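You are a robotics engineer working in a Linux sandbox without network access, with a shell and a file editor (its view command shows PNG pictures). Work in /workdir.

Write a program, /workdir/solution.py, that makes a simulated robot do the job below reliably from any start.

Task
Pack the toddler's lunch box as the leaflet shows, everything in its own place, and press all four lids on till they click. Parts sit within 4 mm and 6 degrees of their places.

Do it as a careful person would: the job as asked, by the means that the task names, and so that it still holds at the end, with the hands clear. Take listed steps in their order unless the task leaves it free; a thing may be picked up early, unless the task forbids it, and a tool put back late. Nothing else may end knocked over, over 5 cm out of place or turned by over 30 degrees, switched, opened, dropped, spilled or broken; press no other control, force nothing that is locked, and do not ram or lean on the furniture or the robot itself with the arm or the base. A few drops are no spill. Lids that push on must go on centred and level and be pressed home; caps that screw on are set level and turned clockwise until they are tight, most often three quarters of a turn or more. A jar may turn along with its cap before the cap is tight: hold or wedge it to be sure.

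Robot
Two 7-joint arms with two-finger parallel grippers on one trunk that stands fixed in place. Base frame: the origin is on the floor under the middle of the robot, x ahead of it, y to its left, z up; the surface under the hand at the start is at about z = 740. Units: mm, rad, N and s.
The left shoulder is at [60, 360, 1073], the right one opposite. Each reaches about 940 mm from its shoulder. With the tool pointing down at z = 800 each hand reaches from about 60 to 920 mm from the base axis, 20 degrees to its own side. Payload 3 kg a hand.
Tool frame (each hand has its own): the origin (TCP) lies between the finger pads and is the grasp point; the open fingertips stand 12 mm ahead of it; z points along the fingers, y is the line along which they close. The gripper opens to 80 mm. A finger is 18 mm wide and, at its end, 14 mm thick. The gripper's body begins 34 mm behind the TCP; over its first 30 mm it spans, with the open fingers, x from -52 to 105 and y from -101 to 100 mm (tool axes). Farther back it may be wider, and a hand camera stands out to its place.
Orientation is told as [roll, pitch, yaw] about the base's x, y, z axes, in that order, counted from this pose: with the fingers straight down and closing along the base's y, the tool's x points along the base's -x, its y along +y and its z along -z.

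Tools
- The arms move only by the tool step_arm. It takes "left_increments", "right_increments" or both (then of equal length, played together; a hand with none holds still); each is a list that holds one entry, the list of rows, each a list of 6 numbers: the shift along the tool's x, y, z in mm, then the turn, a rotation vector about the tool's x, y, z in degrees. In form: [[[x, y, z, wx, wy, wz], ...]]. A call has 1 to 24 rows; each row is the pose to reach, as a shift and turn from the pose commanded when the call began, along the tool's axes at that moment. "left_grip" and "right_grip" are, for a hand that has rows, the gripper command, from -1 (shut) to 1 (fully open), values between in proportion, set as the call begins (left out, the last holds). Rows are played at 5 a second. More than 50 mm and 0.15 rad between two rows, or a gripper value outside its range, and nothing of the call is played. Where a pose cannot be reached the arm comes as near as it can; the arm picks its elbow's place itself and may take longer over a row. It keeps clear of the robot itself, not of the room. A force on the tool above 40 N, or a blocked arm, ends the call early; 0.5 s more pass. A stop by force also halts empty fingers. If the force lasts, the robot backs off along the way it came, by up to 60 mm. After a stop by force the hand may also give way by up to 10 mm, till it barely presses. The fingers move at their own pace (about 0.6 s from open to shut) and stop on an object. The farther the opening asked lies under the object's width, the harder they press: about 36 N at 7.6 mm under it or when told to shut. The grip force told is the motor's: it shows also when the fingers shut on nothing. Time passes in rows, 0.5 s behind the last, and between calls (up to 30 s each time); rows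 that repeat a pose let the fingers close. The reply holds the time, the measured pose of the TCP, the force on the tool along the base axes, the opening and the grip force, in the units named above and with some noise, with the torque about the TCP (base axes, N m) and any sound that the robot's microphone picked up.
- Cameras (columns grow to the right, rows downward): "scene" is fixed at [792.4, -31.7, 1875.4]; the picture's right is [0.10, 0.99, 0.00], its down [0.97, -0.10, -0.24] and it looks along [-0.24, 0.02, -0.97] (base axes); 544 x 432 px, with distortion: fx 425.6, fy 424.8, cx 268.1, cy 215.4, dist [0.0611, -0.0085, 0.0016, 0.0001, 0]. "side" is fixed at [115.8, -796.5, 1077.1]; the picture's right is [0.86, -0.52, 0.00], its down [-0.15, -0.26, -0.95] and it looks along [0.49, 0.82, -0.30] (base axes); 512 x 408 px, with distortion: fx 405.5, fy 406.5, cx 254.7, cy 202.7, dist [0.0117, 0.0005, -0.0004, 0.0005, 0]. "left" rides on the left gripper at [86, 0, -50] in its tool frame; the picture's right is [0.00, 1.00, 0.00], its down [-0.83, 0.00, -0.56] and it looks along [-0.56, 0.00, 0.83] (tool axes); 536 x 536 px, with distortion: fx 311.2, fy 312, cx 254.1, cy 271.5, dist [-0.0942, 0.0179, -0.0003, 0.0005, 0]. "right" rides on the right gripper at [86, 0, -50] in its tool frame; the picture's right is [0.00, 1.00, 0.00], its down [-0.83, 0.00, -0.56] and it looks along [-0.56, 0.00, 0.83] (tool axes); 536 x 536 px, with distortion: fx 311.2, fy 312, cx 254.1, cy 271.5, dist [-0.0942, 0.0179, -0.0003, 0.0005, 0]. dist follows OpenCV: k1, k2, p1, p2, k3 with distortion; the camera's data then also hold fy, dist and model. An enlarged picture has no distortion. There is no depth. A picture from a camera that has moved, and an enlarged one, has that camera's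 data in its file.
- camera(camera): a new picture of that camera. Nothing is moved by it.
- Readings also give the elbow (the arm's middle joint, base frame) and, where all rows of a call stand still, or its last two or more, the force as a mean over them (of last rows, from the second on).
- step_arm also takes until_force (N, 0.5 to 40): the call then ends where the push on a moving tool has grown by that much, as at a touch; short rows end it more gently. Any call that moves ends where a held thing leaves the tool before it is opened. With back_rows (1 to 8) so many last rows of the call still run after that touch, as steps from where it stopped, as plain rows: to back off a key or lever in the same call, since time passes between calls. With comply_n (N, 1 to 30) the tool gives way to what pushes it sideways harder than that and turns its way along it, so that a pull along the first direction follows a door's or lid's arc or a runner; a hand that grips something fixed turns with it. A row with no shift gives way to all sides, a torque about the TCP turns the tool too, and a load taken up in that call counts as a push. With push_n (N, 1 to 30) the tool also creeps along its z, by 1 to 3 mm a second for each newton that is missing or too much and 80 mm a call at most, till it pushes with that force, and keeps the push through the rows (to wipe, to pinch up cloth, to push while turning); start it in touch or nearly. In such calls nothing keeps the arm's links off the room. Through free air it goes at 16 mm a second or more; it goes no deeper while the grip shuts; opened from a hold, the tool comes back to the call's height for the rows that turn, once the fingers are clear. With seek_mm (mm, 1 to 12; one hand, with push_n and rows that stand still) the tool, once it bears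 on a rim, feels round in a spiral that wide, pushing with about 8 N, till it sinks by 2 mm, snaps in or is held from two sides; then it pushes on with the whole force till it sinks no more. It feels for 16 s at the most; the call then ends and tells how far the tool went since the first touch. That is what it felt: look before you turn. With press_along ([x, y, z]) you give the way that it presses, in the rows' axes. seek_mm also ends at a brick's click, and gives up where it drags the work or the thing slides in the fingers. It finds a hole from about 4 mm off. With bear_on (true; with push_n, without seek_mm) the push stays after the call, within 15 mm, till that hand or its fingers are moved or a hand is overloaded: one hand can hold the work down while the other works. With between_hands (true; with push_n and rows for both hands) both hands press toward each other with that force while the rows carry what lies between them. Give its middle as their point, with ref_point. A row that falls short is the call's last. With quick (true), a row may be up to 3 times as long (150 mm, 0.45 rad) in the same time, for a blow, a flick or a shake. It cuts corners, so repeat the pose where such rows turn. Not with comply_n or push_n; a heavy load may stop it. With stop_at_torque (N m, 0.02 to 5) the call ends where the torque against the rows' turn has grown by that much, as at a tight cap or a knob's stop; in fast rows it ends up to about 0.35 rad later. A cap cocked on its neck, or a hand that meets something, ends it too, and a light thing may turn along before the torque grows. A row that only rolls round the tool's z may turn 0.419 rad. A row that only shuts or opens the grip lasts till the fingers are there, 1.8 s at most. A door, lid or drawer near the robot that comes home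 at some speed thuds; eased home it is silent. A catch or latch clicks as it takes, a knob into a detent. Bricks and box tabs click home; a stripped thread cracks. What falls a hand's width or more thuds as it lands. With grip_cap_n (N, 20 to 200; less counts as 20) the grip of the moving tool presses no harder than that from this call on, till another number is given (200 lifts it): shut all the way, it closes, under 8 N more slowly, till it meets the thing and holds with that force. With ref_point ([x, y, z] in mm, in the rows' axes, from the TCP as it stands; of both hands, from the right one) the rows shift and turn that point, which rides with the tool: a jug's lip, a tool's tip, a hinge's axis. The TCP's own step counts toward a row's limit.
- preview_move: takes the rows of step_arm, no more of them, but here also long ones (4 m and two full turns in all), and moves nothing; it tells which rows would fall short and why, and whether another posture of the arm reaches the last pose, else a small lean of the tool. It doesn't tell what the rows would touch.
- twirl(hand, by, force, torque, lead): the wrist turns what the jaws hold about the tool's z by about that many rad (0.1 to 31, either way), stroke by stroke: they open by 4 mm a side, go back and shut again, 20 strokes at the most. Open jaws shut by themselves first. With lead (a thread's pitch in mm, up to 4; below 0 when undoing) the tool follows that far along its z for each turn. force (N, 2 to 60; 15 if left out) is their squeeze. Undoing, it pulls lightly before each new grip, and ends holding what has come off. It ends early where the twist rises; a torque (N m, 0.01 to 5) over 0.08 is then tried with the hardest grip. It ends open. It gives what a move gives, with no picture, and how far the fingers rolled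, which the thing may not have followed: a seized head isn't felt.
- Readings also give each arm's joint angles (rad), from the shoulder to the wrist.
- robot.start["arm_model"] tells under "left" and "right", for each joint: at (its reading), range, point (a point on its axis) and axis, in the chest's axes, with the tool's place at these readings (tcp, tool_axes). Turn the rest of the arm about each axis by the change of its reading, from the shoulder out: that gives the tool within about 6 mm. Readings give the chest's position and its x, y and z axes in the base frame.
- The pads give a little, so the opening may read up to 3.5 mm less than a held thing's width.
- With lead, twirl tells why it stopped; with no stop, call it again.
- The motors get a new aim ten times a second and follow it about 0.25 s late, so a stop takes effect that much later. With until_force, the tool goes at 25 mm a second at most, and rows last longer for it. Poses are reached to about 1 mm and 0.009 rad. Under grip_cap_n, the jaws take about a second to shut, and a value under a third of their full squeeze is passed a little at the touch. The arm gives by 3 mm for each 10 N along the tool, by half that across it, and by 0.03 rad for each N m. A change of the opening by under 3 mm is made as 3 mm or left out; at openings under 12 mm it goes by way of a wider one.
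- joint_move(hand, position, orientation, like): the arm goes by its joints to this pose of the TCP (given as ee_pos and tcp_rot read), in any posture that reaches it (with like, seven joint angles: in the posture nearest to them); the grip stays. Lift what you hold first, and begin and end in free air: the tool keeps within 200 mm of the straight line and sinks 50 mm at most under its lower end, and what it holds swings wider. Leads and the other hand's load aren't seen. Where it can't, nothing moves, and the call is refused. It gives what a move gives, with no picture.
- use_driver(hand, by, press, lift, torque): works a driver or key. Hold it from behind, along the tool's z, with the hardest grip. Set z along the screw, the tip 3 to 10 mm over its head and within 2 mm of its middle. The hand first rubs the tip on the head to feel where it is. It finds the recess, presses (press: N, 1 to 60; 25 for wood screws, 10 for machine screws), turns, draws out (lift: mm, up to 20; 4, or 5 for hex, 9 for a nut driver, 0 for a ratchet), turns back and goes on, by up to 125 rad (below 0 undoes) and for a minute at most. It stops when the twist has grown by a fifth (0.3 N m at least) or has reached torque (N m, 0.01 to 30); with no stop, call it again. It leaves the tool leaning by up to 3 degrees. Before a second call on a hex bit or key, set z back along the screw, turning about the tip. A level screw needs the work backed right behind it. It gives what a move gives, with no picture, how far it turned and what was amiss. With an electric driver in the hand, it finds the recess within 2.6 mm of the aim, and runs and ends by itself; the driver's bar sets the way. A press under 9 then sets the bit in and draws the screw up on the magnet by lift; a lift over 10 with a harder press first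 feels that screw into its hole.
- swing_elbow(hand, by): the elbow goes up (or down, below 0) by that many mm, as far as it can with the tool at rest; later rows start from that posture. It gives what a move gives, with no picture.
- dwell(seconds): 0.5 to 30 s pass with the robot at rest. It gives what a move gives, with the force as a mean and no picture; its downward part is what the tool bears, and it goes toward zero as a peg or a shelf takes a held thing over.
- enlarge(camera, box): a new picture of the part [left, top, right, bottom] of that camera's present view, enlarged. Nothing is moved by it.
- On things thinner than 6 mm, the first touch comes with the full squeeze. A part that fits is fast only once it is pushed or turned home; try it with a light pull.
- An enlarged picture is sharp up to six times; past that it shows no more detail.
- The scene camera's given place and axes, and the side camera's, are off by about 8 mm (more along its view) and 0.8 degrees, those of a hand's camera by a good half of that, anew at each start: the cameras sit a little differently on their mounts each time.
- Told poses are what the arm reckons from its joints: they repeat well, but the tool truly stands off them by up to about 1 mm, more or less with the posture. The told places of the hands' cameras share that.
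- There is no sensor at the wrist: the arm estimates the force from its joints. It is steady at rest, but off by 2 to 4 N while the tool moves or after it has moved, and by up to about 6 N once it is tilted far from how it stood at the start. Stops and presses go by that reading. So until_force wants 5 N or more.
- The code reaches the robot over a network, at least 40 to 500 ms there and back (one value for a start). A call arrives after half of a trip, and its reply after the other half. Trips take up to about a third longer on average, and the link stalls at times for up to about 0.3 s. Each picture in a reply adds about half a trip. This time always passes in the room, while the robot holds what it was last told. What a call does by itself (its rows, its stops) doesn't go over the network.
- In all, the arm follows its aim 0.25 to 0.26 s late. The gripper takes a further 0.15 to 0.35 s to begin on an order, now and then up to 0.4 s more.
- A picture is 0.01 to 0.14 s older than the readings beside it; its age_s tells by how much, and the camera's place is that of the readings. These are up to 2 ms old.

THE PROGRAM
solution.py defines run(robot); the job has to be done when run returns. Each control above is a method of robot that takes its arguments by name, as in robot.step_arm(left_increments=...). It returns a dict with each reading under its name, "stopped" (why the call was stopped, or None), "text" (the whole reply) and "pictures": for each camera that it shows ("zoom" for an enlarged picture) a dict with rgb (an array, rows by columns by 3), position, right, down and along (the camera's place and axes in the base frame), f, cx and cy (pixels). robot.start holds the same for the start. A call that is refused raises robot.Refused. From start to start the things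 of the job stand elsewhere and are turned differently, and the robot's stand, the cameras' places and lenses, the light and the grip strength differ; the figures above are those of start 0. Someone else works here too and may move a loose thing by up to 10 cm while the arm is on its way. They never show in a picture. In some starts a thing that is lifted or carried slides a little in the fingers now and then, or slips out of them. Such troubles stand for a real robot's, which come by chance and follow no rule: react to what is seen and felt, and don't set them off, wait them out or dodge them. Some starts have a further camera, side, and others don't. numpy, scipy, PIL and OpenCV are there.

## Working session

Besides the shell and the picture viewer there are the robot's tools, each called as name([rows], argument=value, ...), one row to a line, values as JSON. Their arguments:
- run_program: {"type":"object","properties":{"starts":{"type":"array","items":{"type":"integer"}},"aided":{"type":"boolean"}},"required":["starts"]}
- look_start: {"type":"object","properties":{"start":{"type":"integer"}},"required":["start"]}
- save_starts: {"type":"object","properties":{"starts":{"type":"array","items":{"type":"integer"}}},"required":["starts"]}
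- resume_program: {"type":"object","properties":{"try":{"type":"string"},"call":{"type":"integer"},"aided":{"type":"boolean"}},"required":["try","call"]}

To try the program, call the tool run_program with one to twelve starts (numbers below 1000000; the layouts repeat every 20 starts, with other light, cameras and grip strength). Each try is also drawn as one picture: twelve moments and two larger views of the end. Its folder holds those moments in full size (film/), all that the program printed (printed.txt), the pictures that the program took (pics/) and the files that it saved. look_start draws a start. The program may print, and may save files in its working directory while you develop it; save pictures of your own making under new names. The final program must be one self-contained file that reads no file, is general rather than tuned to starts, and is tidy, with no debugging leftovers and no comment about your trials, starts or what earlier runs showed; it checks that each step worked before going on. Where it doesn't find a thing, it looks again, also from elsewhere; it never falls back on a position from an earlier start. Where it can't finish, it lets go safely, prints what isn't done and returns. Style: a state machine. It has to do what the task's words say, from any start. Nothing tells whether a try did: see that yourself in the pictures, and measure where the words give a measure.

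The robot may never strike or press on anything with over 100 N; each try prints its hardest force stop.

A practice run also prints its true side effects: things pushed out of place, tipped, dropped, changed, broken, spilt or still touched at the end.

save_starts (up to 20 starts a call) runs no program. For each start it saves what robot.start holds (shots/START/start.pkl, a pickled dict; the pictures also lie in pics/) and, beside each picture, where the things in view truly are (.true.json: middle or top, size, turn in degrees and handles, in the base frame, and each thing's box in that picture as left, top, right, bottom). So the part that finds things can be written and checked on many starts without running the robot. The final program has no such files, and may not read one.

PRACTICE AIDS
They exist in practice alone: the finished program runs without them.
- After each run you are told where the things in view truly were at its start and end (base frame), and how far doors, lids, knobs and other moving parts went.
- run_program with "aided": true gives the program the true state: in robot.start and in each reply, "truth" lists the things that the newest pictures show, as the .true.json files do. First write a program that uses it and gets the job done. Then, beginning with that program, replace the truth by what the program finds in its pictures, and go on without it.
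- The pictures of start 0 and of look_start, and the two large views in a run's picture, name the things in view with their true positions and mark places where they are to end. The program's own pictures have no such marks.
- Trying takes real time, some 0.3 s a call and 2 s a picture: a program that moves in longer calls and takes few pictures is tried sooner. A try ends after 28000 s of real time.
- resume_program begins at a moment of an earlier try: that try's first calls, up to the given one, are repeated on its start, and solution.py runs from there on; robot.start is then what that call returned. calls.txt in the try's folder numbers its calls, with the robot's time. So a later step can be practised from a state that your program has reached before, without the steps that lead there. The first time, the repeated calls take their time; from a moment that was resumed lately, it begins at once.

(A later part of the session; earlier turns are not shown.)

```bash
cd /workdir; cat src/e_plan.py
```

```text
# ----------------------------------------------------------------------------- planning

def surface(solids, spacing):
    """Points spread over the faces of blocks."""
    points = []
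    for solid in solids:
        low, high = solid.min(0), solid.max(0)
        axes = [np.linspace(a, b, int(np.ceil((b - a) / spacing)) + 1) for a, b in zip(low, high)]
        grid = np.stack(np.meshgrid(*axes), -1).reshape(-1, 3)
        points.append(grid[np.any((grid == low) | (grid == high), axis=1)])
    return np.vstack(points)


CAMERA = pose((86, 0, -50), turn((0, -34 * DEG, 0)))
BODY = np.vstack([surface([block((-29, 29), (-100, 100), (-56, -35)), block((-51, -30), (-45, 45), (-80, -58))], 11.0),
                  apply(CAMERA, surface([block((-12, 12), (-12, 12), (-18, 0))], 9.0))])
WRIST = surface([block((-33, 33), (-100, 100), (-105, -60)), block((-60, 60), (-60, 60), (-260, -110))], 30.0)


@lru_cache
def finger_points(opening):
    return surface(hand_blocks(opening)[1:], 4.8)


class Terrain:
    """The height of all that stands on the table, widened by three margins."""

    TIGHT, EASY, WIDE = 2, 5, 8

    def __init__(self, things, least=0.0):
        self.origin = WORK_AREA[0]
        heights = np.zeros(np.diff(WORK_AREA, axis=0)[0].astype(int), np.float32)
        solids = [apply(thing.frame, solid) for thing in things for solid in thing.kind.solids]
        for solid in sorted(solids, key=lambda solid: solid[:, 2].max()):
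            corners = ((solid[:, 1::-1] - self.origin[::-1]) * 16).astype(np.int32)
            cv2.fillConvexPoly(heights, cv2.convexHull(corners), float(solid[:, 2].max() - TABLE), shift=4)
        heights = np.maximum(heights, least)
        self.heights = {margin: cv2.dilate(heights, disc(margin)) for margin in (0, self.TIGHT, self.EASY, self.WIDE)}

    def under(self, points, margin):
        heights = self.heights[margin]
        cells = np.clip(np.rint(points[:, :2] - self.origin).astype(int), 0, np.array(heights.shape) - 1)
        return TABLE + heights[cells[:, 0], cells[:, 1]]

    def room(self, frame, points, margin):
        """How far points of a frame could sink before they touch."""
        placed = apply(frame, points)
        return (placed[:, 2] - self.under(placed, margin)).min()

    def hand_room(self, frame, opening, margin=TIGHT):
        return min(self.room(frame, finger_points(round(opening)), margin), self.room(frame, BODY, self.WIDE) - 1.5,
                   self.room(frame, WRIST, self.WIDE) - 10)


@dataclass
class Hold:
    """How the jaws take a kind of thing: they close along its y."""
    height: float               # of the TCP over its foot
    width: float
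    squeeze: float              # the opening asked
    offsets: tuple = (0,)       # along its length
    rolls: tuple = (0,)         # leans and
    skews: tuple = (0,)         # turns of the hand, in degrees, that it follows when the jaws shut
    soft: bool = False
    bite: float = 1.6           # how deep the fingertips are set on its top to drag it

    @property
    def release(self):
        return max(self.width + 6, 14)


ROLLS = (0, -3, 3, -6, 6, -9, 9, -12, 12, -16, 16, -20, 20)
HOLDS = {
    LONG_DIVIDER: Hold(32, 4, 0, (0, -15, 15, -55, 55), ROLLS),
    SHORT_DIVIDER: Hold(32, 4, 0, (-19, 19, 0), ROLLS),
    ORANGE_POT: Hold(39, 50, 42), GREEN_POT: Hold(39, 50, 42), PURPLE_POT: Hold(39, 50, 42),
    POT_LID: Hold(16.5, 57, 49), SANDWICH: Hold(24, 50, 47.4, (0, -8, 8), ROLLS[:5], soft=True, bite=0.7),
    RICE_CAKE: Hold(17, 50, 45.3, soft=True, bite=2.0),
    MUFFIN: Hold(31, 50, 45, skews=(0, -8, 8, -16, 16), soft=True, bite=4.0),
    FORK: Hold(18, 16, 10, (-16, -2, -34), ROLLS), SPOON: Hold(18, 16, 10, (-16, -2, -34), ROLLS),
    ICE_PACK: Hold(46, 20, 13, (0, -18, 18, -34, 34, -47, 47), ROLLS), COVER: Hold(36, 14, 0, (0, -15, 15), ROLLS[:5]),
}


@dataclass
class Option:
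    """One way to take a thing or to put it down."""
    cost: float
    tool: np.ndarray
    opening: float = 0.0        # of the jaws on their way down
    fall: float = 0.0           # how far the tool stays above where it would be with more room


@dataclass
class Plan:
    cost: float
    arm: Arm
    thing: Thing
    grasp: np.ndarray           # the tool in the thing's frame
    pick: Option
    place: Option
    spot: np.ndarray = None     # where the thing is put down on its way, if it is

    def adapt_pick(self, terrain):
        """Brings the pick up to date; returns whether it is still much the same."""
        old, self.pick = self.pick, best_pick(self.arm, self.thing, self.grasp, terrain, self.pick.tool)
        return (self.pick.cost < old.cost + 20 and gap(self.pick.tool, old.tool) < 12
                and angle_between(self.pick.tool, old.tool) < 20 * DEG)

    def set_aside(self, grasp, things, arms):
        """Changes the plan to putting the held thing down, where it came from or at a free spot."""
        kind, terrain = self.thing.kind, Terrain(things)
        spots = [] if kind in DIVIDERS else free_spots(self.thing, things, terrain, arms)
        if not self.thing.perched and tilt_of(self.thing.frame) < 3 * DEG:
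            spots.insert(0, self.thing.frame)
        for spot in spots:
            place = best_place(self.arm, kind, equals(kind, spot), grasp, terrain, self.arm.pose)
            if place.cost < np.inf and place.fall < 4 and (self.spot is None or gap(spot, self.spot) > 50):
                self.grasp, self.place, self.spot = grasp, place, spot
                return


def spins(kind):
    count = kind.symmetry or 24
    return [level(0, 0, 0, 2 * np.pi * k / count) for k in range(count)]


def grasps(kind):
    """The tool frames in which a thing can be held, with what each costs."""
    hold = HOLDS[kind]
    for rank, offset in enumerate(hold.offsets):
        for flip in (0, np.pi) if kind.symmetry == 1 else (0,):
            for pitch in range(-88, 89, 8) if kind.symmetry == 0 and len(kind.landings) > 1 else range(-48, 49, 8):
                pads = level(offset, 0, hold.height - 6, flip) @ pose(rotation=turn((0, pitch * DEG, 0)))
                lift = 6 + min(abs(pitch), 40) / 25
                yield pads @ pose((0, 0, lift)) @ DOWN, 0.1 * abs(offset - hold.offsets[0]) + 0.1 * abs(pitch)


def aligned(thing):
    """A thing's frame; a round one is turned so that its y is level."""
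    if thing.kind.symmetry:
        return thing.frame
    return thing.frame @ level(0, 0, 0, np.arctan2(thing.frame[2, 1], thing.frame[2, 0]) if tilt_of(thing.frame) > 0.03
                               else -yaw_of(thing.frame))


def strain(arm, frame, like=None):
    """What an arm's posture costs, more if it is unlike a given one; infinite where it does not reach."""
    if not arm.reaches(frame) or tilt_of(frame @ DOWN) > 50 * DEG:
        return np.inf
    if like is not None:
        return strain(arm, frame) + 0.4 * angle_between(frame, like) / DEG
    twist, reserve = abs(arm.twist(frame)) / DEG, arm.reserve(frame)
    return (0.3 * tilt_of(frame @ DOWN) / DEG + 0.02 * twist + 0.2 * max(twist - 125, 0) + 0.3 * max(12 - reserve, 0)
            + 0.6 * max(8 - arm.wrist_bend(frame) / DEG, 0) + 0.02 * max(-arm.side * frame[1, 3] - 100, 0))


def best_pick(arm, thing, grasp, terrain, like=None):
    """The best tool pose from which the shutting jaws bring a thing into this grasp."""
    hold, frame, options = HOLDS[thing.kind], aligned(thing), []
    for spin in spins(thing.kind):
        exact = frame @ spin @ grasp
        if abs(exact[2, 1]) < 0.45 and exact[2, 2] < -0.5 and arm.reserve(exact) > -70:
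            for roll, skew in product(hold.rolls, hold.skews):
                pads = exact @ pose(rotation=turn((roll * DEG, 0, skew * DEG)))
                cost = abs(roll) + 0.15 * roll ** 2 + 1.5 * abs(skew) + 30 * abs(exact[2, 1])
                options.append(Option(strain(arm, pads, like) + cost, pads))
    spare = np.clip(thing.kind.size[2] + 6 - hold.height, 1.5, 5)
    best = Option(np.inf, frame)
    for option in sorted(options, key=lambda option: option.cost):
        for extra, margin, penalty in ((19, Terrain.EASY, 0), (14, Terrain.TIGHT, 6), (9, Terrain.TIGHT, 16)):
            if option.cost + penalty < best.cost:
                opening = max(hold.width + extra, 14)
                lift = max(1.5 - terrain.hand_room(option.tool, opening, margin), 0)
                if lift < spare and option.cost + penalty + 3 * lift < best.cost:
                    best = Option(option.cost + penalty + 3 * lift, shifted(option.tool, UP * lift), opening, lift)
    return best


def set_down(arm, kind, pads, terrain, like):
    """The lowest that the tool can come towards this pose with room to let go."""
    if not arm.reaches(pads) and not arm.reaches(shifted(pads, UP * 30)):
        return Option(np.inf, pads)
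    hold = HOLDS[kind]
    fall = max(1 - min(terrain.hand_room(pads, opening) for opening in (max(hold.width - 8 * hold.soft, 0), hold.release)), 0)
    pads = shifted(pads, UP * fall)
    return Option(strain(arm, pads, like) + fall, pads, hold.release, fall)


def best_place(arm, kind, goals, grasp, terrain, like=None):
    """goals are the frames at which the thing may be put, each with its cost."""
    options = []
    for goal, cost in goals:
        options.append(set_down(arm, kind, goal @ grasp, terrain, like))
        options[-1].cost += cost
    return min(options, key=lambda option: option.cost)


def equals(kind, goal):
    return [(goal @ spin, 0.0) for spin in spins(kind)]


def nearest_equal(kind, goal, frame):
    """Of the frames that put a thing at its goal, the one that is turned most like this frame."""
    if not kind.symmetry:
        return level(*goal[:3, 3], yaw_of(frame))
    return min((goal @ spin for spin in spins(kind)), key=lambda equal: angle_between(equal, frame))


def best_drag(arm, thing, goal, terrain):
    """Two tool poses between which the fingertips on a thing's top take it to its goal, and the jaws' opening."""
    kind, long = thing.kind, thing.kind.size[0] > 100
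    opening, along = 20 if long else 26 if kind is MUFFIN else 0, -18 if kind.symmetry == 1 else 0
    start = level(*thing.frame[:2, 3], goal[2, 3], yaw_of(thing.frame))
    heading, outward = unit(goal[:3, 3] - start[:3, 3]), np.cross(unit((start[:3, 3] - arm.shoulder) * (1, 1, 0)), UP)
    for lean in np.arange(0, 50, 8) * DEG:
        options = []
        for yaw, aside in product((90, 270), (0, -4, 4)) if long else product(range(0, 360, 15), (0,)):
            hand = tool((0, 0, 0), yaw_of(start) + yaw * DEG, lean * outward)
            fingers = apply(hand, finger_points(opening))
            tips = fingers[fingers[:, 2] < fingers[:, 2].min() + 0.5].mean(0)
            hand = shifted(hand, apply(start, (along, aside, kind.size[2])) - tips)
            ends = hand, goal @ inverse(start) @ hand
            cost = strain(arm, ends[0], arm.pose) + strain(arm, ends[1]) + abs(aside)
            if cost < np.inf and min(terrain.hand_room(end, opening, 0) for end in ends) > 2:
                cramped = min(terrain.hand_room(end, opening) for end in ends) < 2
                rocking = abs(hand[:3, 0] @ heading) * (kind is MUFFIN)     # unless a finger is ahead and one behind
                options.append((cost + 100 * cramped + 150 * rocking, (*ends, opening)))
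        if options:
            return min(options, key=lambda option: option[0])[1]
    return None


def clearing(arms, things, thing):
    """An arm that can drag a thing to where a hand can take it, and that frame; or two Nones."""
    kind, terrain = thing.kind, Terrain([other for other in things if other is not thing])
    upright = tilt_of(thing.frame) < 5 * DEG and kind not in (*DIVIDERS, *POTS)
    headings = range(0, 360, 180 if kind.size[2] > kind.size[1] else 30) if upright else ()
    plain = [grasp for grasp, cost in grasps(kind) if tilt_of(grasp @ DOWN) < (1 if kind is ICE_PACK else 25) * DEG]
    for distance, heading in product(range(20, 141, 20), headings):
        along = turn((0, 0, yaw_of(thing.frame) + heading * DEG))[:, 0]
        way = [shifted(thing.frame, along * reach) for reach in range(10, distance + 1, 10)]
        if all(terrain.room(frame, skin(kind), 0) > -1.5 for frame in way) and any(
                best_pick(arm, Thing(kind, way[-2]), grasp, terrain).cost < 25 for arm, grasp in product(arms, plain)):
            for arm in arms:
                if best_drag(arm, thing, way[-1], terrain):
                    return arm, way[-1]
    return None, None


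def free_spots(thing, others, terrain, arms):
    """Free, level places for a thing among the others, the handiest first."""
    heights = terrain.heights[0][::2, ::2]
    edges = cv2.morphologyEx(heights, cv2.MORPH_GRADIENT, np.ones((3, 3))) > 1
    room = 2 * cv2.distanceTransform(1 - edges.astype(np.uint8), cv2.DIST_L2, 5)
    middles = [other.middle[:2] for other in others + [thing] if other.kind is not LEAFLET]
    among = cv2.convexHull(np.array(middles, np.float32))
    box = next(other.footprint for other in others if other.kind is BOX)
    needed = np.linalg.norm(thing.kind.size[:2]) / 2 + 8
    rated = []
    for i, j in 10 * np.argwhere(((heights < BOARD.size[2] + 1) & (room > needed))[::10, ::10]):
        place = WORK_AREA[0] + 2 * np.array([i, j])
        if covers(among, place) and not covers(box, place):
            far = max(np.linalg.norm(place - arm.shoulder[:2]) for arm in arms)
            cost = (max(needed + 45 - room[i, j], 0) + 0.25 * max(far - 760, 0)
                    + 0.03 * np.linalg.norm(place - thing.middle[:2]))
            rated.append((cost, np.r_[place, TABLE + heights[i, j]]))
    chosen = []
    for _, place in sorted(rated, key=lambda entry: entry[0]):
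        if len(chosen) < 5 and all(np.linalg.norm(place - other) > 70 for other in chosen):
            chosen.append(place)
    return [level(*place, yaw) for place in chosen for yaw in np.arange(8 if thing.kind.symmetry else 1) * np.pi / 4]


class Planner:
    """Finds the arm and the grasp with which a thing gets to its goal, if need be with a stop on the way."""

    DETOUR = 30.0   # the cost of a stop

    def __init__(self, arms, things, thing, goal):
        self.arms, self.thing, self.kind, self.goals = arms, thing, thing.kind, equals(thing.kind, goal)
        self.others = [other for other in things if other is not thing]
        self.without, terrain = Terrain(self.others), Terrain(things)
        holds = [(arm, grasp, cost + arm.handicap) for arm in arms for grasp, cost in grasps(self.kind)]
        picks = [(arm, grasp, cost, best_pick(arm, thing, grasp, terrain)) for arm, grasp, cost in holds]
        self.picks = sorted((entry for entry in picks if entry[3].cost < np.inf), key=lambda e: e[2] + e[3].cost)[:24]
        straight = [(arm, grasp, cost + best_place(arm, self.kind, self.goals, grasp, self.without).cost)
                    for arm, grasp, cost in holds if tilt_of(grasp @ DOWN) < 10 * DEG]
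        self.straight = sorted(straight, key=lambda entry: entry[2])[:8]

    def towards(self, goals, spot=None):
        places = [best_place(arm, self.kind, goals, grasp, self.without) for arm, grasp, _, _ in self.picks]
        return [Plan(cost + pick.cost + place.cost, arm, self.thing, grasp, pick, place, spot)
                for (arm, grasp, cost, pick), place in zip(self.picks, places) if place.cost < np.inf]

    def stops(self, spot):
        """The frames in which the thing may be put down at a spot, each with its cost."""
        leans = [(0, 0.0)]
        if tilt_of(self.thing.frame) > 45 * DEG:
            leans += [(lean * DEG, 1.2 * abs(lean)) for lean in (-24, -12, 12, 24)]
            leans += [(side * tilt_of(self.thing.frame), 70.0) for side in (-1, 1)]
        turns = [np.eye(4)] if self.kind.symmetry else spins(self.kind)
        return [(spot @ spin @ (lying(self.kind.points, (0, lean, 0)) if lean else np.eye(4)), cost)
                for lean, cost in leans for spin in turns]

    def onward(self, spot):
        """What it would cost to go on from a spot with a straight hand."""
        thing = Thing(self.kind, spot)
        return min([150] + [cost + best_pick(arm, thing, grasp, self.without).cost for arm, grasp, cost in self.straight])

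    def best(self):
        plans = [plan for plan in self.towards(self.goals) if plan.place.fall < 62]
        for plan in plans:
            plan.cost += tilt_of(plan.grasp @ DOWN) / DEG
        if self.kind not in DIVIDERS and all(plan.cost > self.straight[0][2] + self.DETOUR for plan in plans):
            for spot in free_spots(self.thing, self.others, self.without, self.arms):
                ways = [plan for plan in self.towards(self.stops(spot), spot) if plan.place.fall < 4]
                if ways:
                    plans.append(min(ways, key=lambda plan: plan.cost))
                    plans[-1].cost += self.DETOUR + self.onward(spot)
        return min(plans, key=lambda plan: plan.cost, default=None)


@lru_cache
def skin(kind):
    return surface(kind.solids, 7.0) if kind.size[0] > 60 else kind.points


def clear_height(frame, opening, load, terrain):
    """The height of the tool at which it and the points of its load pass well over everything."""
    room = terrain.hand_room(frame, opening, Terrain.WIDE)
    if load is not None:
        room = min(room, terrain.room(frame, load, Terrain.WIDE))
    return frame[2, 3] - room + 10


def route(arm, goal, opening, load, terrain):
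    """The corners of a low, free way from the hand's pose to the goal, or to just above what is there."""
    def drawn_in(frame, distance):
        return shifted(frame, distance * unit((arm.shoulder - frame[:3, 3]) * (1, 1, 0)))

    def frames_along(corners):
        return [frame for start, end in zip(corners, corners[1:]) for frame in arm.line(start, end, 14.0)]

    best_cost, best = np.inf, None
    for first, last in sorted(product((0, 70, 150), repeat=2), key=sum):
        if 0.3 * (first + last) + goal[2, 3] < best_cost:
            corners = [arm.pose, drawn_in(arm.pose, first), drawn_in(goal, last), goal]
            height = max(clear_height(frame, opening, load, terrain) for frame in frames_along(corners))
            corners = [raised_to(frame, max(frame[2, 3], height)) for frame in corners]
            cost = (max(height, goal[2, 3]) + 0.3 * (first + last)
                    + 100 * sum(not arm.reaches(frame) for frame in frames_along(corners)))
            if cost < best_cost:
                best_cost, best = cost, corners
    return best + [best[-1], raised_to(goal, max(goal[2, 3], clear_height(goal, opening, load, terrain)))]
```

```bash
cd /workdir; cat src/c_vision.py src/d_search.py
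```

```text
# ----------------------------------------------------------------------------- seeing

# colour: middle of its hues, their half range, least and greatest saturation
COLOURS = {
    "blue": (216, 14, 0.45, 2), "lime": (79, 15, 0.45, 2), "green": (110, 20, 0.4, 2),
    "yellow": (50, 13, 0.5, 2), "orange": (19, 11, 0.68, 2), "brown": (20, 11, 0.48, 2),
    "red": (2, 11, 0.5, 2), "jam": (358, 22, 0.42, 2), "pink": (338, 17, 0.25, 0.8),
    "purple": (255, 30, 0.35, 2), "ice": (187, 20, 0.17, 0.65), "wood": (38, 13, 0.26, 0.75),
    "tan": (25, 11, 0.42, 0.9), "mirroring lime": (100, 78, 0.15, 2),
    "bread": (50, 18, 0.1, 0.46), "white": (45, 400, -1, 0.3),
}
PALE = ("white", "bread")


def hand_blocks(opening):
    """The gripper's body, pads and fingers in the tool frame."""
    half = opening / 2
    blocks = [block((-32, 32), (-101, 101), (-64, -34))]
    for s in (-1, 1):
        blocks += [block((-9, 9), (s * half, s * (half + 14)), (-9, 12)),
                   block((-11, 11), (s * (half + 4), s * (half + 21)), (-16, -9)),
                   block((-11, 11), (s * (half + 8), s * (half + 27)), (-34, -16))]
    return blocks


def hidden(eye, points, frame, solids, swell=0.0):
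    """Which points the bounding blocks of some solids hide from the eye."""
    start = apply(inverse(frame), eye)
    rays = apply(inverse(frame), points) - start + 1e-9
    near = (np.array([solid.min(0) for solid in solids])[:, None] - swell - start) / rays
    far = (np.array([solid.max(0) for solid in solids])[:, None] + swell - start) / rays
    enter, leave = np.minimum(near, far).max(2), np.maximum(near, far).min(2)
    return np.any((enter < leave) & (leave > 0) & (enter < 1 - (1.5 + 2 * swell) / np.linalg.norm(rays, axis=1)), axis=0)


class View:
    """A hand camera's picture with the pose of the camera and of its tool."""

    def __init__(self, picture, tool_pose, opening, mount, balance):
        axes = np.array([picture["right"], picture["down"], picture["along"]]).T
        self.told = pose(picture["position"], turn(turn_vector(axes)))
        self.tool, self.hand = tool_pose, hand_blocks(opening)
        self.focal = np.array([picture["f"], picture.get("fy", picture["f"])])
        self.centre = np.array([picture["cx"], picture["cy"]])
        self.dist = np.array(picture.get("dist", np.zeros(5)), float)
        self.raw = picture["rgb"]
        self.limit = np.array(self.raw.shape[1::-1]) - 1
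        self.remount(mount)
        self.rebalance(balance)

    def remount(self, mount):
        self.frame = self.told @ pose(mount[:3], turn(mount[3:]))
        self.eye = self.frame[:3, 3]

    def rebalance(self, balance):
        self.image = cv2.GaussianBlur((self.raw / balance).astype(np.float32), (0, 0), 0.8)
        self.maps = {}

    def project(self, points):
        """Pixels and depths of points in the base frame."""
        local = (points - self.eye) @ self.frame[:3, :3]
        depth = np.maximum(local[:, 2], 1.0)
        x, y = np.clip(local[:, :2] / depth[:, None], -1.5, 1.5).T
        k1, k2, p1, p2, k3 = self.dist
        r = x * x + y * y
        gain = 1 + r * (k1 + r * (k2 + r * k3))
        bent = np.c_[x * gain + 2 * p1 * x * y + p2 * (r + 2 * x * x), y * gain + p1 * (r + 2 * y * y) + 2 * p2 * x * y]
        return bent * self.focal + self.centre, depth

    def sees(self, points, margin=4):
        """Which points lie in the picture and not behind the robot's own hand."""
        pixels, depth = self.project(points)
        inside = (depth > 20) & np.all((pixels > margin) & (pixels < self.limit - margin), axis=1)
        return inside & ~hidden(self.eye, points, self.tool, self.hand, 1.0)

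    @cached_property
    def field(self):
        """1 for the pixels that show the room, 0 for those of the hand and of the picture's border."""
        rows, columns = np.mgrid[:self.limit[1] + 1:4, :self.limit[0] + 1:4]
        flat = cv2.undistortPoints(((np.c_[columns.ravel(), rows.ravel()] - self.centre) / self.focal)[:, None],
                                   np.eye(3), self.dist)[:, 0]
        seen = self.sees(apply(self.frame, 500 * np.c_[flat, np.ones(len(flat))])).reshape(rows.shape)
        return cv2.resize(cv2.erode(seen.astype(np.uint8), np.ones((3, 3))), self.raw.shape[1::-1])

    def sample(self, image, pixels):
        return cv2.remap(image, pixels.astype(np.float32), None, cv2.INTER_LINEAR, borderMode=cv2.BORDER_REPLICATE)

    def likeness(self, colour):
        """For each pixel, from 0 to 1, how well it has this colour."""
        middle, spread, least, most = COLOURS[colour]
        hue, saturation, value = cv2.split(cv2.cvtColor(self.image / 255, cv2.COLOR_RGB2HSV))
        terms = [(spread - abs(wrap(hue - middle, 360))) / 6, (saturation - least) / 0.12,
                 (most - saturation) / 0.12, (value - 0.04) / 0.04]
        return np.clip(np.min(terms, axis=0) + 0.5, 0, 1).astype(np.float32)

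    def contrast(self, colour):
        """A map that falls where a thing of this colour ends; pale things end where it gets darker."""
        if colour not in self.maps:
            like = self.likeness(colour)
            self.maps = dict(list(self.maps.items())[-1:])      # they are large, so two are kept at most
            self.maps[colour] = 0.8 * (np.log(self.image[..., 1:] + 12).sum(2) + like) if colour in PALE else like
        return self.maps[colour]


def along_polygon(corners, spacing):
    """Evenly spread points on a closed polygon, and its direction at each."""
    sides = np.roll(corners, -1, axis=0) - corners
    lengths = np.linalg.norm(sides, axis=1)
    ends = np.cumsum(lengths)
    marks = np.arange(spacing / 2, ends[-1], spacing)
    index = np.searchsorted(ends, marks)
    direction = unit(sides[index])
    return corners[index] + direction * (marks - ends[index] + lengths[index])[:, None], direction


def outline(kind, frame, view, screens=()):
    """The edges that a thing should show: per colour, its points, their pixels, outward normals and depths."""
    eye = apply(inverse(frame), view.eye)
    gaze = unit(kind.points.mean(0) - eye)
    across = unit(np.cross(gaze, [0.31, 0.95, 0.05]))
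    axes = np.array([across, np.cross(gaze, across), gaze]).T

    def flat(points):
        local = (points - eye) @ axes
        return (100 * local[:, :2] / np.maximum(local[:, 2:], 1.0)).astype(np.float32)

    loops = [(points[cv2.convexHull(flat(points), returnPoints=False)[::-1, 0]], colour) for points, colour in kind.hulls]
    bodies = len(loops)
    for points, colour in kind.faces:
        normal = unit(np.cross(points - points[0], np.roll(points, -1, axis=0) - points[0]).sum(0))
        seen = flat(points) * np.float32(view.focal[0] / 100)
        if normal @ (eye - points.mean(0)) > 0 and cv2.contourArea(seen) > 1.8 * cv2.arcLength(seen, True):
            loops.append((points, colour))
    result = []
    for number, (corners, colour) in enumerate(loops):
        points, direction = along_polygon(corners, np.clip(max(kind.size) / 30, 2.0, 4.0))
        placed = apply(frame, points)
        keep = view.sees(placed)
        for other in range(bodies if number < bodies else 0):
            if np.linalg.norm(kind.centres[other] - eye) < np.linalg.norm(kind.centres[number] - eye):
                border = flat(loops[other][0])
                sides = unit(np.roll(border, -1, axis=0) - border)
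                offsets = flat(points)[:, None] - border
                keep &= (offsets[..., 1] * sides[:, 0] - offsets[..., 0] * sides[:, 1]).max(1) > 0.05
        for screen in screens:
            keep &= ~hidden(view.eye, placed, screen.frame, screen.kind.solids, 0.5)
        if keep.any():
            pixels, depth = view.project(placed[keep])
            tangent = unit(view.project(apply(frame, points[keep] + 0.2 * direction[keep]))[0] - pixels)
            result.append((colour, points[keep], pixels, np.c_[-tangent[:, 1], tangent[:, 0]], depth))
    return result


def match(kind, frame, view, reach, screens=()):
    """Finds, within reach (mm) of each outline point, the edge in the picture.

    Returns rows of: the point (3), its edge's pixel (2), the normal (2), mm per pixel, the edge's
    clearness from 0 to 1, and its offset in pixels.
    """
    found = [np.zeros((0, 10))]
    for colour, points, pixels, normals, depth in outline(kind, frame, view, screens):
        scale = depth / view.focal[0]
        span = np.clip(reach / scale, 2.0, 40.0)
        steps = np.arange(-int(span.max()) - 4, int(span.max()) + 5.0)
        line = pixels[:, None] + normals[:, None] * steps[:, None]
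        aside = 1.3 * normals[:, None, ::-1] * (1, -1)
        colours = sum(view.sample(view.image, line + k * aside) for k in (-1, 0, 1)) / 3
        inside = view.sample(view.contrast(colour), line)
        change = (colours[:, 2:] - colours[:, :-2]) / 2
        if colour not in PALE:
            change -= 0.85 * change.mean(2, keepdims=True)
        slope = np.linalg.norm(change, axis=2)
        slope, before, after = slope[:, 2:-2], slope[:, 1:-3], slope[:, 3:-1]
        light = (colours[:, 1:-5] + colours[:, 5:-1]).max(2) / 2 + 25
        fall = np.clip((inside[:, :-6] + inside[:, 1:-5] - inside[:, 5:-1] - inside[:, 6:]) / 2, 0, 1)
        clear = np.minimum(slope / light / 0.035, 1) * (0.2 + 0.8 * np.minimum(2 * fall, 1))
        offset = steps[3:-3] + np.clip((before - after) / (2 * (before + after - 2 * slope) - 1e-6), -0.5, 0.5)
        peak = (slope >= before) & (slope > after) & (abs(offset) <= span[:, None])
        merit = peak * clear * (slope / light) ** 0.3 * np.exp(-(offset / span[:, None]) ** 2)
        best = np.arange(len(points)), merit.argmax(1)
        found.append(np.c_[points, pixels + normals * offset[best][:, None], normals, scale,
                           clear[best] * peak[best], offset[best]])
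    return np.vstack(found)


def misses(edges, frame, view):
    """How far, in pixels, a thing's outline lies from the edges found."""
    return ((view.project(apply(frame, edges[:, :3]))[0] - edges[:, 3:5]) * edges[:, 5:7]).sum(1)


def adjust(residuals, nudges, weights, tolerance, prior):
    """Robust Gauss-Newton: the small change of parameters that makes residuals and prior least."""
    change = np.zeros(len(nudges))
    base, base_prior = residuals(change), prior(change)
    trials = np.diag(nudges)
    slopes = np.array([residuals(trial) - base for trial in trials]).T
    prior_slopes = np.array([prior(trial) - base_prior for trial in trials]).T
    for _ in range(6):
        weight = weights / (1 + ((base + slopes @ change) / tolerance) ** 2) ** 2
        normal = slopes.T @ (slopes * weight[:, None]) + prior_slopes.T @ prior_slopes + 1e-7 * np.eye(len(change))
        change = -np.linalg.solve(normal, slopes.T @ (weight * base) + prior_slopes.T @ base_prior)
    return change * nudges


def moved(frame, change, about):
    """A frame shifted by change[:3] and turned by change[3:] about a point of its own."""
    pivot, rotation = apply(frame, about), turn(change[3:])
    return pose(pivot + change[:3] - rotation @ pivot, rotation) @ frame


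@dataclass(eq=False)
class Thing:
    kind: Kind
    frame: np.ndarray
    score: float = 0.0      # the share of its outline that the pictures bear out
    seen: int = 0           # how many outline points were in view
    perched: bool = False   # whether it rests in the box or on another part

    @property
    def middle(self):
        return apply(self.frame, self.kind.middle)

    @property
    def footprint(self):
        return cv2.convexHull(apply(self.frame, self.kind.points)[:, :2].astype(np.float32))

    @property
    def trust(self):
        """The score, less where little of the outline was in view."""
        return self.score * self.seen / (self.seen + 60)


def fit(kind, frame, views, prior, reaches=(8, 6, 4, 3, 2, 1.5), screens=()):
    """Moves a thing from this frame until its outline lies on the edges in the views.

    prior(frame) gives further residuals that say where the thing can be.
    """
    for reach in reaches:
        sets = [(match(kind, frame, view, reach, screens), view) for view in views]
        edges = np.vstack([found for found, _ in sets])
        if len(edges) < 8:
            return Thing(kind, frame)
        change = adjust(
            lambda c: np.concatenate([misses(found, moved(frame, c, kind.middle), view) for found, view in sets]),
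            np.array([0.05] * 3 + [0.001] * 3), 0.3 * edges[:, 8], np.maximum(0.6 * reach / edges[:, 7], 1.2),
            lambda c: prior(moved(frame, c, kind.middle)))
        frame = moved(frame, change, kind.middle)
    edges = np.vstack([match(kind, frame, view, 2.0, screens) for view in views])
    near = abs(edges[:, 9]) < np.maximum(1.0 / edges[:, 7], 1.2)
    return Thing(kind, frame, float((near * edges[:, 8]).sum() / max(len(edges), 30)), len(edges))


def resting(kind, start, height=0.3, lean=0.001):
    """Prior for a thing that keeps the height and the lean of its start, within these slacks."""
    level_of = apply(start, kind.middle)[2]
    return lambda frame: np.r_[(apply(frame, kind.middle)[2] - level_of) / height, (frame[2, :3] - start[2, :3]) / lean]


def close_to(start, about, slacks, axes=np.eye(3)):
    """Prior for a thing near its start; slacks are for the shifts of a point and the turns, along these axes."""
    def prior(frame):
        shift = apply(frame, about) - apply(start, about)
        return np.r_[shift @ axes, turn_vector(frame[:3, :3] @ start[:3, :3].T) @ axes] / slacks
    return prior


def facing(box_frame, views):
    """The box's frame the right way round: its outline is the same both ways, but not its partitions."""
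    def evidence(frame):
        total = 0.0
        for view, partition in product(views, PARTITIONS[:2]):
            low, high = partition.min(0), partition.max(0)
            across = np.eye(3)[np.argmin(high - low)]
            middle, along = (low + high) / 2 + UP * high[2] / 2, (high - low) * (1 - across - UP)
            line = middle + np.linspace(-0.4, 0.4, 25)[:, None] * along
            points = apply(frame, line[:, None] + np.arange(-4, 5)[:, None] * across)
            if view.sees(points[:, 4]).all():
                light = view.sample(view.image, view.project(points.reshape(-1, 3))[0].reshape(25, 9, 2)).sum(2)
                total += abs(np.median(np.diff(np.log(light + 15)), axis=0)).sum()
        return total

    return max((box_frame, box_frame @ level(0, 0, 0, np.pi)), key=evidence)


def calibrate(views, box_frame):
    """The error of a hand camera's told pose, and the fitted box, from views of the box."""
    mount = np.zeros(6)
    spread = np.array([5, 5, 5, 0.01, 0.01, 0.01])

    def placed(change):
        for view in views:
            view.remount(mount + change[:6])
        return moved(box_frame, np.r_[change[6:8], 0, 0, 0, change[8]], np.zeros(3))

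    def residuals(change):
        frame = placed(change)
        return np.concatenate([misses(found, frame, view) for found, view in sets])

    box_frame = placed(np.zeros(9))
    for reach in (14, 10, 6, 4, 3, 2, 2):
        sets = [(match(BOX, box_frame, view, reach), view) for view in views]
        edges = np.vstack([found for found, _ in sets])
        change = adjust(residuals, np.array([0.05] * 3 + [2e-4] * 3 + [0.05, 0.05, 5e-4]), 0.3 * edges[:, 8],
                        np.maximum(0.6 * reach / edges[:, 7], 1.0), lambda c: (mount + c[:6]) / spread)
        box_frame = placed(change)
        mount = mount + change[:6]
    return mount, fit(BOX, box_frame, views, None, reaches=())


def table_colour(views):
    """The colour cast of a camera: the tint of the grey table top in its pictures."""
    tints = []
    for view in views:
        pixels = view.raw[:int(0.6 * view.limit[1]):4, ::4].reshape(-1, 3).astype(float)
        top = pixels.max(1)
        grey = (np.ptp(pixels, axis=1) < 0.35 * top) & (top > 60) & (top < 190)
        tints.append(pixels[grey] / pixels[grey].mean(1, keepdims=True))
    return np.median(np.vstack(tints), axis=0)


# ----------------------------------------------------------------------------- finding

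GRID = 3.0
CREDIBLE = 0.38
WORK_AREA = np.array([[240.0, -720.0], [1060.0, 720.0]])


def covers(footprint, point, margin=0.0):
    return cv2.pointPolygonTest(footprint, tuple(map(float, point[:2])), True) > -margin


def plan_view(colour, height, views, area):
    """How strongly the views show a colour at each place of a level plane."""
    x, y = np.mgrid[area[0, 0]:area[1, 0]:GRID, area[0, 1]:area[1, 1]:GRID]
    points = np.c_[x.ravel(), y.ravel(), np.full(x.size, height)]
    total, weights = np.zeros(x.shape), np.full(x.shape, 0.03)
    for view in views:
        pixels = view.project(points)[0].reshape(*x.shape, 2)
        steepness = ((view.eye[2] - height) / np.linalg.norm(points - view.eye, axis=1)).reshape(x.shape)
        weight = view.sample(view.field, pixels) * steepness ** 4
        table = np.median(view.contrast(colour)[view.field > 0][::16])
        total += weight * np.maximum(view.sample(view.contrast(colour), pixels) - table, -0.1)
        weights += weight
    return (total / weights).astype(np.float32)


def stencil(kind, frame):
    """A filter that answers to a thing's footprint standing out from its surround."""
    half = int(np.linalg.norm(kind.size[:2]) / 2 / GRID) + 9
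    inside = np.zeros((2 * half + 1,) * 2, np.uint8)
    for points, colour in kind.hulls:
        if colour == kind.colour:
            corners = (apply(frame, points)[:, 1::-1] / GRID + half) * 16
            cv2.fillConvexPoly(inside, cv2.convexHull(corners.astype(np.int32)), 1, shift=4)
    smear = int((0.55 * kind.size[2] - kind.size[1]) / 2 / GRID)
    if smear > 0:
        inside = cv2.dilate(inside, disc(smear))
    away = cv2.distanceTransform(1 - inside, cv2.DIST_L2, 3)
    core = (inside > 0) & (cv2.distanceTransform(inside, cv2.DIST_L2, 3) < 7)
    surround = (away > 1) & (away < 6)
    return (core / core.sum() - surround / surround.sum()).astype(np.float32)


def guesses(kind, rest, views, area, number, taken, floor=TABLE):
    """The likeliest frames on a floor, away from the taken footprints, for a thing that lies in this way."""
    coloured = apply(rest, np.vstack([points for points, colour in kind.hulls if colour == kind.colour]))
    rest = shifted(rest, (coloured.min(0) + coloured.max(0)) * (-0.5, -0.5, 0))
    image = plan_view(kind.colour, floor + (RIM if kind is BOX else min(coloured[:, 2].max(), 22) + 2), views, area)
    order = kind.symmetry if tilt_of(rest) < 0.1 else 1
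    step = np.clip(14 / max(kind.size[:2]), 4 * DEG, 30 * DEG)
    yaws = np.arange(0, 2 * np.pi / order, step) if order else [0.0]
    answers = np.array([cv2.filter2D(image, -1, stencil(kind, level(0, 0, 0, yaw) @ rest)) for yaw in yaws])
    best = answers.max(0)
    peaks = np.argwhere((best == cv2.dilate(best, np.ones((9, 9)))) & (best > 0.1))
    peaks = [peak for peak in peaks if not any(covers(footprint, area[0] + GRID * peak) for footprint in taken)]
    frames = []
    for i, j in sorted(peaks, key=lambda peak: -best[tuple(peak)])[:number]:
        yaw = yaws[answers[:, i, j].argmax()]
        turns = [0] if order != 1 else [0, np.pi] if kind.symmetry else np.arange(8) * np.pi / 4
        frames += [level(*(area[0] + GRID * np.array([i, j])), floor, yaw + extra) @ rest for extra in turns]
    return frames


def best_views(kind, frame, views, number=4):
    """The views that show most of a thing, and from nearest."""
    points = apply(frame, kind.points[::max(len(kind.points) // 24, 1)])
    merits = [view.sees(points).mean() ** 2 / np.linalg.norm(view.eye - frame[:3, 3]) for view in views]
    return [views[k] for k in np.argsort(merits)[::-1][:number] if merits[k] > 0.1 * max(merits)]


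def footings(kind, frame, supports):
    """The ways in which a thing at this place may rest: on the table, on a support, or against its edge.

    Yields each as a starting frame, its prior and the handicap of its score.
    """
    middle = apply(frame, kind.middle)
    base = shifted(frame, UP * (TABLE - apply(frame, kind.points)[:, 2].min()))
    on_table = True
    for support in supports:
        local, half = apply(inverse(support.frame), middle)[:2], support.kind.size[:2] / 2
        outward = local - np.clip(local, -half + 6, half - 6)
        beyond, height = (abs(local) - half).max(), support.kind.size[2]
        on_table &= beyond > -6
        if beyond < 6:
            start = shifted(base, UP * height)
            yield start, resting(kind, start), 0.0
        if -6 < beyond < max(kind.size[:2]) / 2 + 8 and kind.size[0] < 150:
            down = unit(support.frame[:3, :2] @ outward)
            slope = np.arctan2(height, max(kind.size[:2]) * 0.75)
            start = moved(base, np.r_[0, 0, height * 0.7, slope * np.cross(UP, down)], kind.middle)
            yield start, resting(kind, start, 2.0, 0.1), 0.03
    if on_table:
        yield base, resting(kind, base), 0.0


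def settle(kind, frame, views, supports, screens=(), reaches=(10, 6, 4, 2.5, 1.5)):
    """The best fit of a thing near this frame."""
    views = best_views(kind, frame, views)
    fits = [Thing(kind, frame)]
    for start, prior, handicap in footings(kind, frame, supports) if views else ():
        fits.append(fit(kind, start, views, prior, reaches, screens))
        fits[-1].score -= handicap
    return max(fits, key=lambda thing: thing.score)


def search(kind, views, known=(), area=WORK_AREA):
    """All that looks like this kind of thing in the views, apart from the known things; the best first."""
    supports = [thing for thing in known if thing.kind in SUPPORTS]
    screens = [thing for thing in known if thing.kind in (BOX, RACK)]
    taken = [thing.footprint for thing in known if thing.kind not in SUPPORTS]
    number = kind.count + (9 if kind.colour in PALE else 3)
    reaches = (25, 15, 10, 6, 4, 2.5, 1.5) if kind.size[0] > 150 else (10, 6, 4, 2.5, 1.5)
    frames = [frame for rest in kind.rests for frame in guesses(kind, rest, views, area, number, taken)]
    if kind in DIVIDERS:
        frames += [rack.frame @ level(0, y, 0) for rack in supports if rack.kind is RACK for y in SLOTS]
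    found = [settle(kind, frame, views, supports, screens, reaches) for frame in frames]
    if kind is BOX:     # its narrow compartments are so dark that a fit may leave them out
        found += [settle(kind, thing.frame @ level(x, y, 0), views, supports, screens, reaches)
                  for thing in sorted(found, key=lambda thing: -thing.trust)[:3:2] if thing.score < 0.85
                  for x, y in ((35, 0), (-35, 0), (0, 35), (0, -35))]
    return sorted(found, key=lambda thing: -thing.trust)


def tumbled(kind, views, known, area):
    """The best fit of a dropped thing that may have landed at any height and lean, in views from several sides."""
    alike = [thing for thing in known if thing.kind.colour == kind.colour or {thing.kind.colour, kind.colour} <= set(PALE)]
    screens = [thing for thing in known if thing.kind in (BOX, RACK, *DIVIDERS)]
    fits = [Thing(kind, np.eye(4))]
    for floor, rest in product(TABLE + np.array([4, 24, 44]), kind.landings):
        taken = [thing.footprint for thing in alike if thing.middle[2] > floor - 10]
        for frame in guesses(kind, rest, views, area, 3, taken, floor):
            found = fit(kind, frame, views, resting(kind, frame, 15, 0.4), (14, 10, 7, 5, 3, 2, 1.5), screens)
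            if (apply(found.frame, kind.points)[:, 2].min() > TABLE - 3
                    and all(np.linalg.norm(found.middle - thing.middle) > 10 for thing in alike)):
                found.perched = True
                fits.append(found)
    return max(fits, key=lambda thing: thing.trust)


def overlap(first, second):
    """Whether two fitted things claim the same room."""
    return (first.kind in SUPPORTS) == (second.kind in SUPPORTS) and (
        covers(first.footprint, second.middle, 6) or covers(second.footprint, first.middle, 6))


def discover(wanted, views, known, area=WORK_AREA):
    """Looks for as many things of each kind as wanted says, apart from the known ones."""
    found = []
    for group in ((BOX, LEAFLET, COVER, BOARD, RACK), PARTS):
        fits = [thing for kind in group if wanted.get(kind) for thing in search(kind, views, known + found, area)]
        for thing in sorted(fits, key=lambda thing: -thing.trust):
            if (thing.trust > CREDIBLE and sum(other.kind is thing.kind for other in found) < wanted[thing.kind]
                    and not any(overlap(thing, other) for other in known + found)):
                found.append(thing)
    return found
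```

```bash
cd /workdir; cat dbg.py; cat rep.py; cat sh.py; cat st.py; cat ed.py
```

```text
# ---- development hooks (not part of the final program)
import time as _t, pickle as _pk, traceback as _tb
np.set_printoptions(precision=1, suppress=True, linewidth=200)
_S = dict(n=0, views=[], fits=[], truth=[], depth=0, P=None)
_NM = {'long divider':'long divider','short divider':'short divider','purple pot':'purple snack pot','green pot':'green snack pot','orange pot':'orange snack pot',
 'sandwich':'sandwich square','rice cake':'rice cake','muffin':'mini muffin','ice pack':'ice pack','spoon':'chunky spoon','fork':'chunky fork','pot lid':'snack pot lid','lunch box':'lunch box'}
import builtins as _b
_F = open('dbg.txt', 'w', buffering=1)
def print(*a): _b.print(*a, file=_F)
class _R:
    def __init__(s, r): s._r = r; s.start = r.start; s.Refused = r.Refused
    def __getattr__(s, k):
        f = getattr(s._r, k)
        def g(**a):
            _S['n'] += 1
            try: r = f(**a)
            except Exception as e: print('   !!', k, e); raise
            if 'truth' in r and k in ('camera', 'enlarge'): _S['truth'] = r['truth']
            if k == 'joint_move': print('     #%d unwind' % _S['n'])
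            if k == 'step_arm':
                h = 'left' if 'left_increments' in a else 'right'
                ex = [l[:150] for l in r['text'].split('\n') if not l.startswith(('left_', 'right_', 'chest', 'clock', 'stop', 'truth')) and 'joints allow' not in l and l.strip()]
                if r['stopped'] or ex or 'push_n' in a:
                    print('     #%d %s %s F%s w%.1f/%.1f %s %s' % (_S['n'], h[0], np.array(r[h+'_ee_pos']), np.array(r[h+'_ft_force']), r[h+'_grip_width'], r[h+'_grip_force'], (r['stopped'] or '')[11:75], ex or ''))
            return r
        return g
def _err(kind, frame):
    c = [t for t in _S['truth'] if t['name'] == _NM.get(kind.name)]
    if not c: return ''
    m = apply(frame, kind.middle); t = min(c, key=lambda t: np.linalg.norm(m - t['centre']))
    y = wrap(yaw_of(frame) - t['yaw']*DEG, np.pi/(2 if kind in (SANDWICH, BOX) else 1))/DEG if kind.symmetry else 0
    if kind is POT_LID and np.linalg.norm(m - t['centre']) > 30: return ''
    return 'err%s y%.1f t%.0f/%d' % (m - t['centre'], y, tilt_of(frame)/DEG, t['tilt'])
_look = Bench.look
def _lk(s, arm):
    v = _look(s, arm); v.n = _S['n']
    _S['views'].append(dict(n=v.n, arm=arm.name, tool=v.tool, opening=arm.opening, mount=arm.mount, balance=arm.balance, truth=_S['truth'], state=_S.get('state'), kind=_S['P'].kind.name if _S['P'].todo else None,
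        in_hand=_S['P'].in_hand, things=[(t.kind.name, t.frame.copy(), t in s.packed) for t in s.things]))
    return v
Bench.look = _lk
import sys as _sys
def _wrapfit(name):
    f0 = globals()[name]
    def f(kind, frame, views, *a, **k):
        who = _sys._getframe(1).f_code.co_name
        r = f0(kind, frame, views, *a, **k)
        if who == '<genexpr>' or who == '<listcomp>': who = _sys._getframe(2).f_code.co_name
        if who not in ('settle', 'search', 'review', 'tumbled') or who == 'review' and r.score < .25 and r.seen > 50:
            _S['fits'].append((who, kind.name, frame, r.frame, r.score, [v.n for v in views]))
            print('    %s %s v%s s%.2f n%d d%s a%.1f %s' % (who, kind.name, views[-1].n, r.score, r.seen, r.middle - apply(frame, kind.middle), angle_between(r.frame, frame)/DEG, _err(kind, r.frame)))
        return r
    globals()[name] = f
_wrapfit('fit'); _wrapfit('settle')
def _wrapstate(name):
    f0 = getattr(Packer, name)
    def f(s):
        _S['state'] = name
        if name in ('find', 'recover'): print('%s %s #%d t%.0f cpu%.0f' % (name.upper(), s.kind.name if s.todo else '', _S['n'], s.bench.readings.get('clock', 0), _t.process_time()), 'j3 %.1f %.1f' % tuple(a.wound for a in s.bench.arms))
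        if name in ('find',): _dump(s)
        r = f0(s); p = s.plan
        if name == 'survey': print(' mounts', [a.mount*[1,1,1,57,57,57] for a in s.bench.arms], 'missing', {k.name: n for k, n in s.bench.missing().items() if n})
        if name == 'draw_clear': print('  DRAWN CLEAR')
        if name == 'choose' and r.__name__ == 'approach': print('  plan %s c%.0f at%s pick t%.0f c%.0f o%.0f l%.1f g(%.0f,p%.0f) place z%.0f fall%.0f %s' % (p.arm.name, p.cost, p.thing.middle, tilt_of(p.pick.tool@DOWN)/DEG, p.pick.cost, p.pick.opening, p.pick.fall, p.grasp[0,3], tilt_of(p.grasp@DOWN)/DEG, p.place.tool[2,3], p.place.fall, '' if p.spot is None else 'VIA %s' % p.spot[:3,3]))
        if name == 'seek_dropped': print('  SEEK', [(t.middle, 's%.2f'%t.score, t.perched, _err(t.kind, t.frame)) for t in s.bench.things if t.kind is s.kind], r.__name__)
        if name == 'nudge': print('  NUDGE', r.__name__)
        if name == 'grasp': print('    grasp #%d w%.1f/%.1f' % (_S['n'], p.arm.opening, p.arm.read('grip_force')))
        if name == 'lower': print('    lower #%d d%s w%.1f/%.1f' % (_S['n'], p.arm.pose[:3,3]-p.place.tool[:3,3], p.arm.opening, p.arm.read('grip_force')))
        if name == 'check':
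            l = inverse(s.bench.box.frame) @ p.thing.frame; st = s.todo[0]
            o = '    CHECK off%s' % (l[:3,3]-st.place[:3,3])
            B = [t for t in _S['truth'] if t['name'] == 'lunch box']; c = [t for t in _S['truth'] if t['name'] == _NM.get(p.thing.kind.name)]
            if B and c:
                y = yaw_of(s.bench.box.frame); g = level(*B[0]['centre'][:2], TABLE, y + wrap(B[0]['yaw']*DEG - y, np.pi/2)) @ st.place
                o += ' TRUE-' + _err(p.thing.kind, g)
            print(o)
        return r
    f.__name__ = name
    setattr(Packer, name, f)
for _n in [n for n, v in vars(Packer).items() if callable(v) and n[0] != '_' and n != 'run' and v.__code__.co_argcount == 1 and n not in ('placed', 'touch_top', 'holding')]: _wrapstate(_n)
def _dump(s):
    b = s.bench
    _S.setdefault('snaps', {})[_S['n']] = dict(todo=len(s.todo), box=b.box.frame.copy(), loose=[(t.kind.name, t.frame.copy()) for t in b.loose], packed=[(t.kind.name, t.frame.copy()) for t in b.packed], arms=[(a.mount, a.balance) for a in b.arms])
def run(robot):
    P = _S['P'] = Packer(_R(robot))
    try:
        if 'RESUME' in globals():
            N = {k.name: k for k in KINDS}; d, n = RESUME; z = _pk.loads(bytes.fromhex(d)); b = P.bench; _S['n'] = n
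            P.todo = P.todo[-z['todo']:]; b.box = Thing(BOX, z['box']); b.loose = [Thing(N[k], f) for k, f in z['loose']]; b.packed = [Thing(N[k], f) for k, f in z['packed']]
            for a, (m, bl) in zip(b.arms, z['arms']): a.mount, a.balance = m, bl
            P.find_box = P.find
            if 'HOOK' in globals(): exec(HOOK)
        P.run()
    except Exception: print(_tb.format_exc())
    print('END #%d t%.0f cpu%.0f' % (_S['n'], P.bench.readings.get('clock', 0), _t.process_time()))
    _pk.dump(dict(left=len(P.todo), views=_S['views'], fits=_S['fits'], snaps=_S.get('snaps')), open('log.pkl', 'wb'))
"""short report of a batch: rep.py RUN [starts]"""
import sys,glob,re,numpy as np
for d in sorted(glob.glob('/workdir/runs/%s_start*'%sys.argv[1]),key=lambda d:int(d.split('start')[1])):
    if sys.argv[2:] and d.split('start')[1] not in sys.argv[2:]: continue
    L=open(d+'/dbg.txt').read().split('\n'); print('==',d.split('/')[-1],[l for l in L if l.startswith('END')]); kind=''; n=0; out=[]
    for l in L:
        if l.startswith('FIND'): kind=l[5:].split(' #')[0]; continue
        if 'mounts' in l:
            if '{}' not in l: out.append('  '+l[l.index('missing'):])
        elif 'CHECK' in l:
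            off=np.array(re.search(r'off\[(.*?)\]',l)[1].split(),float); m=re.search(r'TRUE-err\[(.*?)\] y(\S+) t\d+/(\d+)',l)
            if np.linalg.norm(off)>2.8 or m and (np.linalg.norm(np.array(m[1].split(),float))>2.8 or abs(float(m[2]))>3.5 or int(m[3])>3): out.append('  %s:%s'%(kind,l[9:]))
        elif 'SEEK' in l or 'NUDGE' in l or 'DRAWN' in l: out.append(l[:200])
        elif 'VIA' in l: out.append('  %s: via%s'%(kind,l.split('VIA')[1]))
        elif l and not l.startswith((' ','END','RECOVER','The lunch')) or '!!' in l or 'File' in l: out.append('  '+(kind+': ' if l.startswith('no ') else '')+l[:130])
        elif l.startswith('     #') and re.search('thud|limit|reach|left the tool.*xx',l): out.append('  %s:%s'%(kind,l[4:170]))
    prev=None
    for o in out:
        if o!=prev: print(o)
        prev=o
"""sh.py RUN_startN PATTERN [nth..]: show the FIND blocks whose text matches"""
import sys,glob,re
d=glob.glob('/workdir/runs/'+sys.argv[1]+'*')[0]; B=re.split(r'\n(?=FIND)',open(d+'/dbg.txt').read())
M=[b for b in B if re.search(sys.argv[2],b)]
if sys.argv[3:]: M=[M[int(i)] for i in sys.argv[3:]]
for b in M: print('\n'.join(l[:int(175)].replace('    ',' ') for l in b.split('\n')))
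"""st.py RUN..: statistics of the checks"""
import sys,glob,re,numpy as np,collections
D=collections.defaultdict(list); H=collections.defaultdict(list)
for run in sys.argv[1:]:
  for d in sorted(glob.glob('/workdir/runs/%s_start*'%run)):
    L=open(d+'/dbg.txt').read().split('\n'); last=None; hand=[]
    for l in L:
        m=re.match(r'\s+(?:check|measure) (.*) v\d+ s(\S+) n(\d+)',l)
        if m: last=m
        m=re.match(r'\s+load_in_hand (.*) v(\d+) s(\S+)',l)
        if m:
            if hand and hand[-1][1]==m[2]: hand[-1][2]=max(hand[-1][2],float(m[3]))
            else: hand.append([m[1],m[2],float(m[3])])
        if 'CHECK' in l and last:
            off=np.array(re.search(r'off\[(.*?)\]',l)[1].split(),float); m=re.search(r'TRUE-err\[(.*?)\] y(\S+) t\d+/(\d+)',l)
            t=np.array(m[1].split(),float) if m else np.full(3,np.nan)
            D[last[1].replace('orange ','').replace('green ','').replace('purple ','')].append((float(last[2]),np.linalg.norm(off[:2]),np.linalg.norm(t[:2]),abs(float(m[2])) if m else np.nan))
    for k,_,s in hand: H[k.replace('orange ','').replace('green ','').replace('purple ','')].append(s)
import warnings; warnings.simplefilter('ignore')
for k,v in D.items():
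    v=np.array(v); print('%-14s n%3d score min %.2f med %.2f | off med %.1f max %.1f | true med %.1f top %s yaw max %.1f | hand min %.2f med %.2f'%(k,len(v),v[:,0].min(),np.median(v[:,0]),np.median(v[:,1]),v[:,1].max(),np.nanmedian(v[:,2]),np.sort(np.nan_to_num(v[:,2]))[-3:].round(1),np.nanmax(v[:,3]),min(H[k]),np.median(H[k])))
def sub(p,*pairs):
    p='/workdir/'+p; s=open(p).read()
    for a,b in zip(pairs[::2],pairs[1::2]):
        assert s.count(a)==1,(p,a,s.count(a)); s=s.replace(a,b)
    open(p,'w').write(s)
def cut(p,a,b,new):
    p='/workdir/'+p; s=open(p).read(); i=s.index(a); j=s.index(b,i+1) if b else len(s)
    open(p,'w').write(s[:i]+new+s[j:])
```

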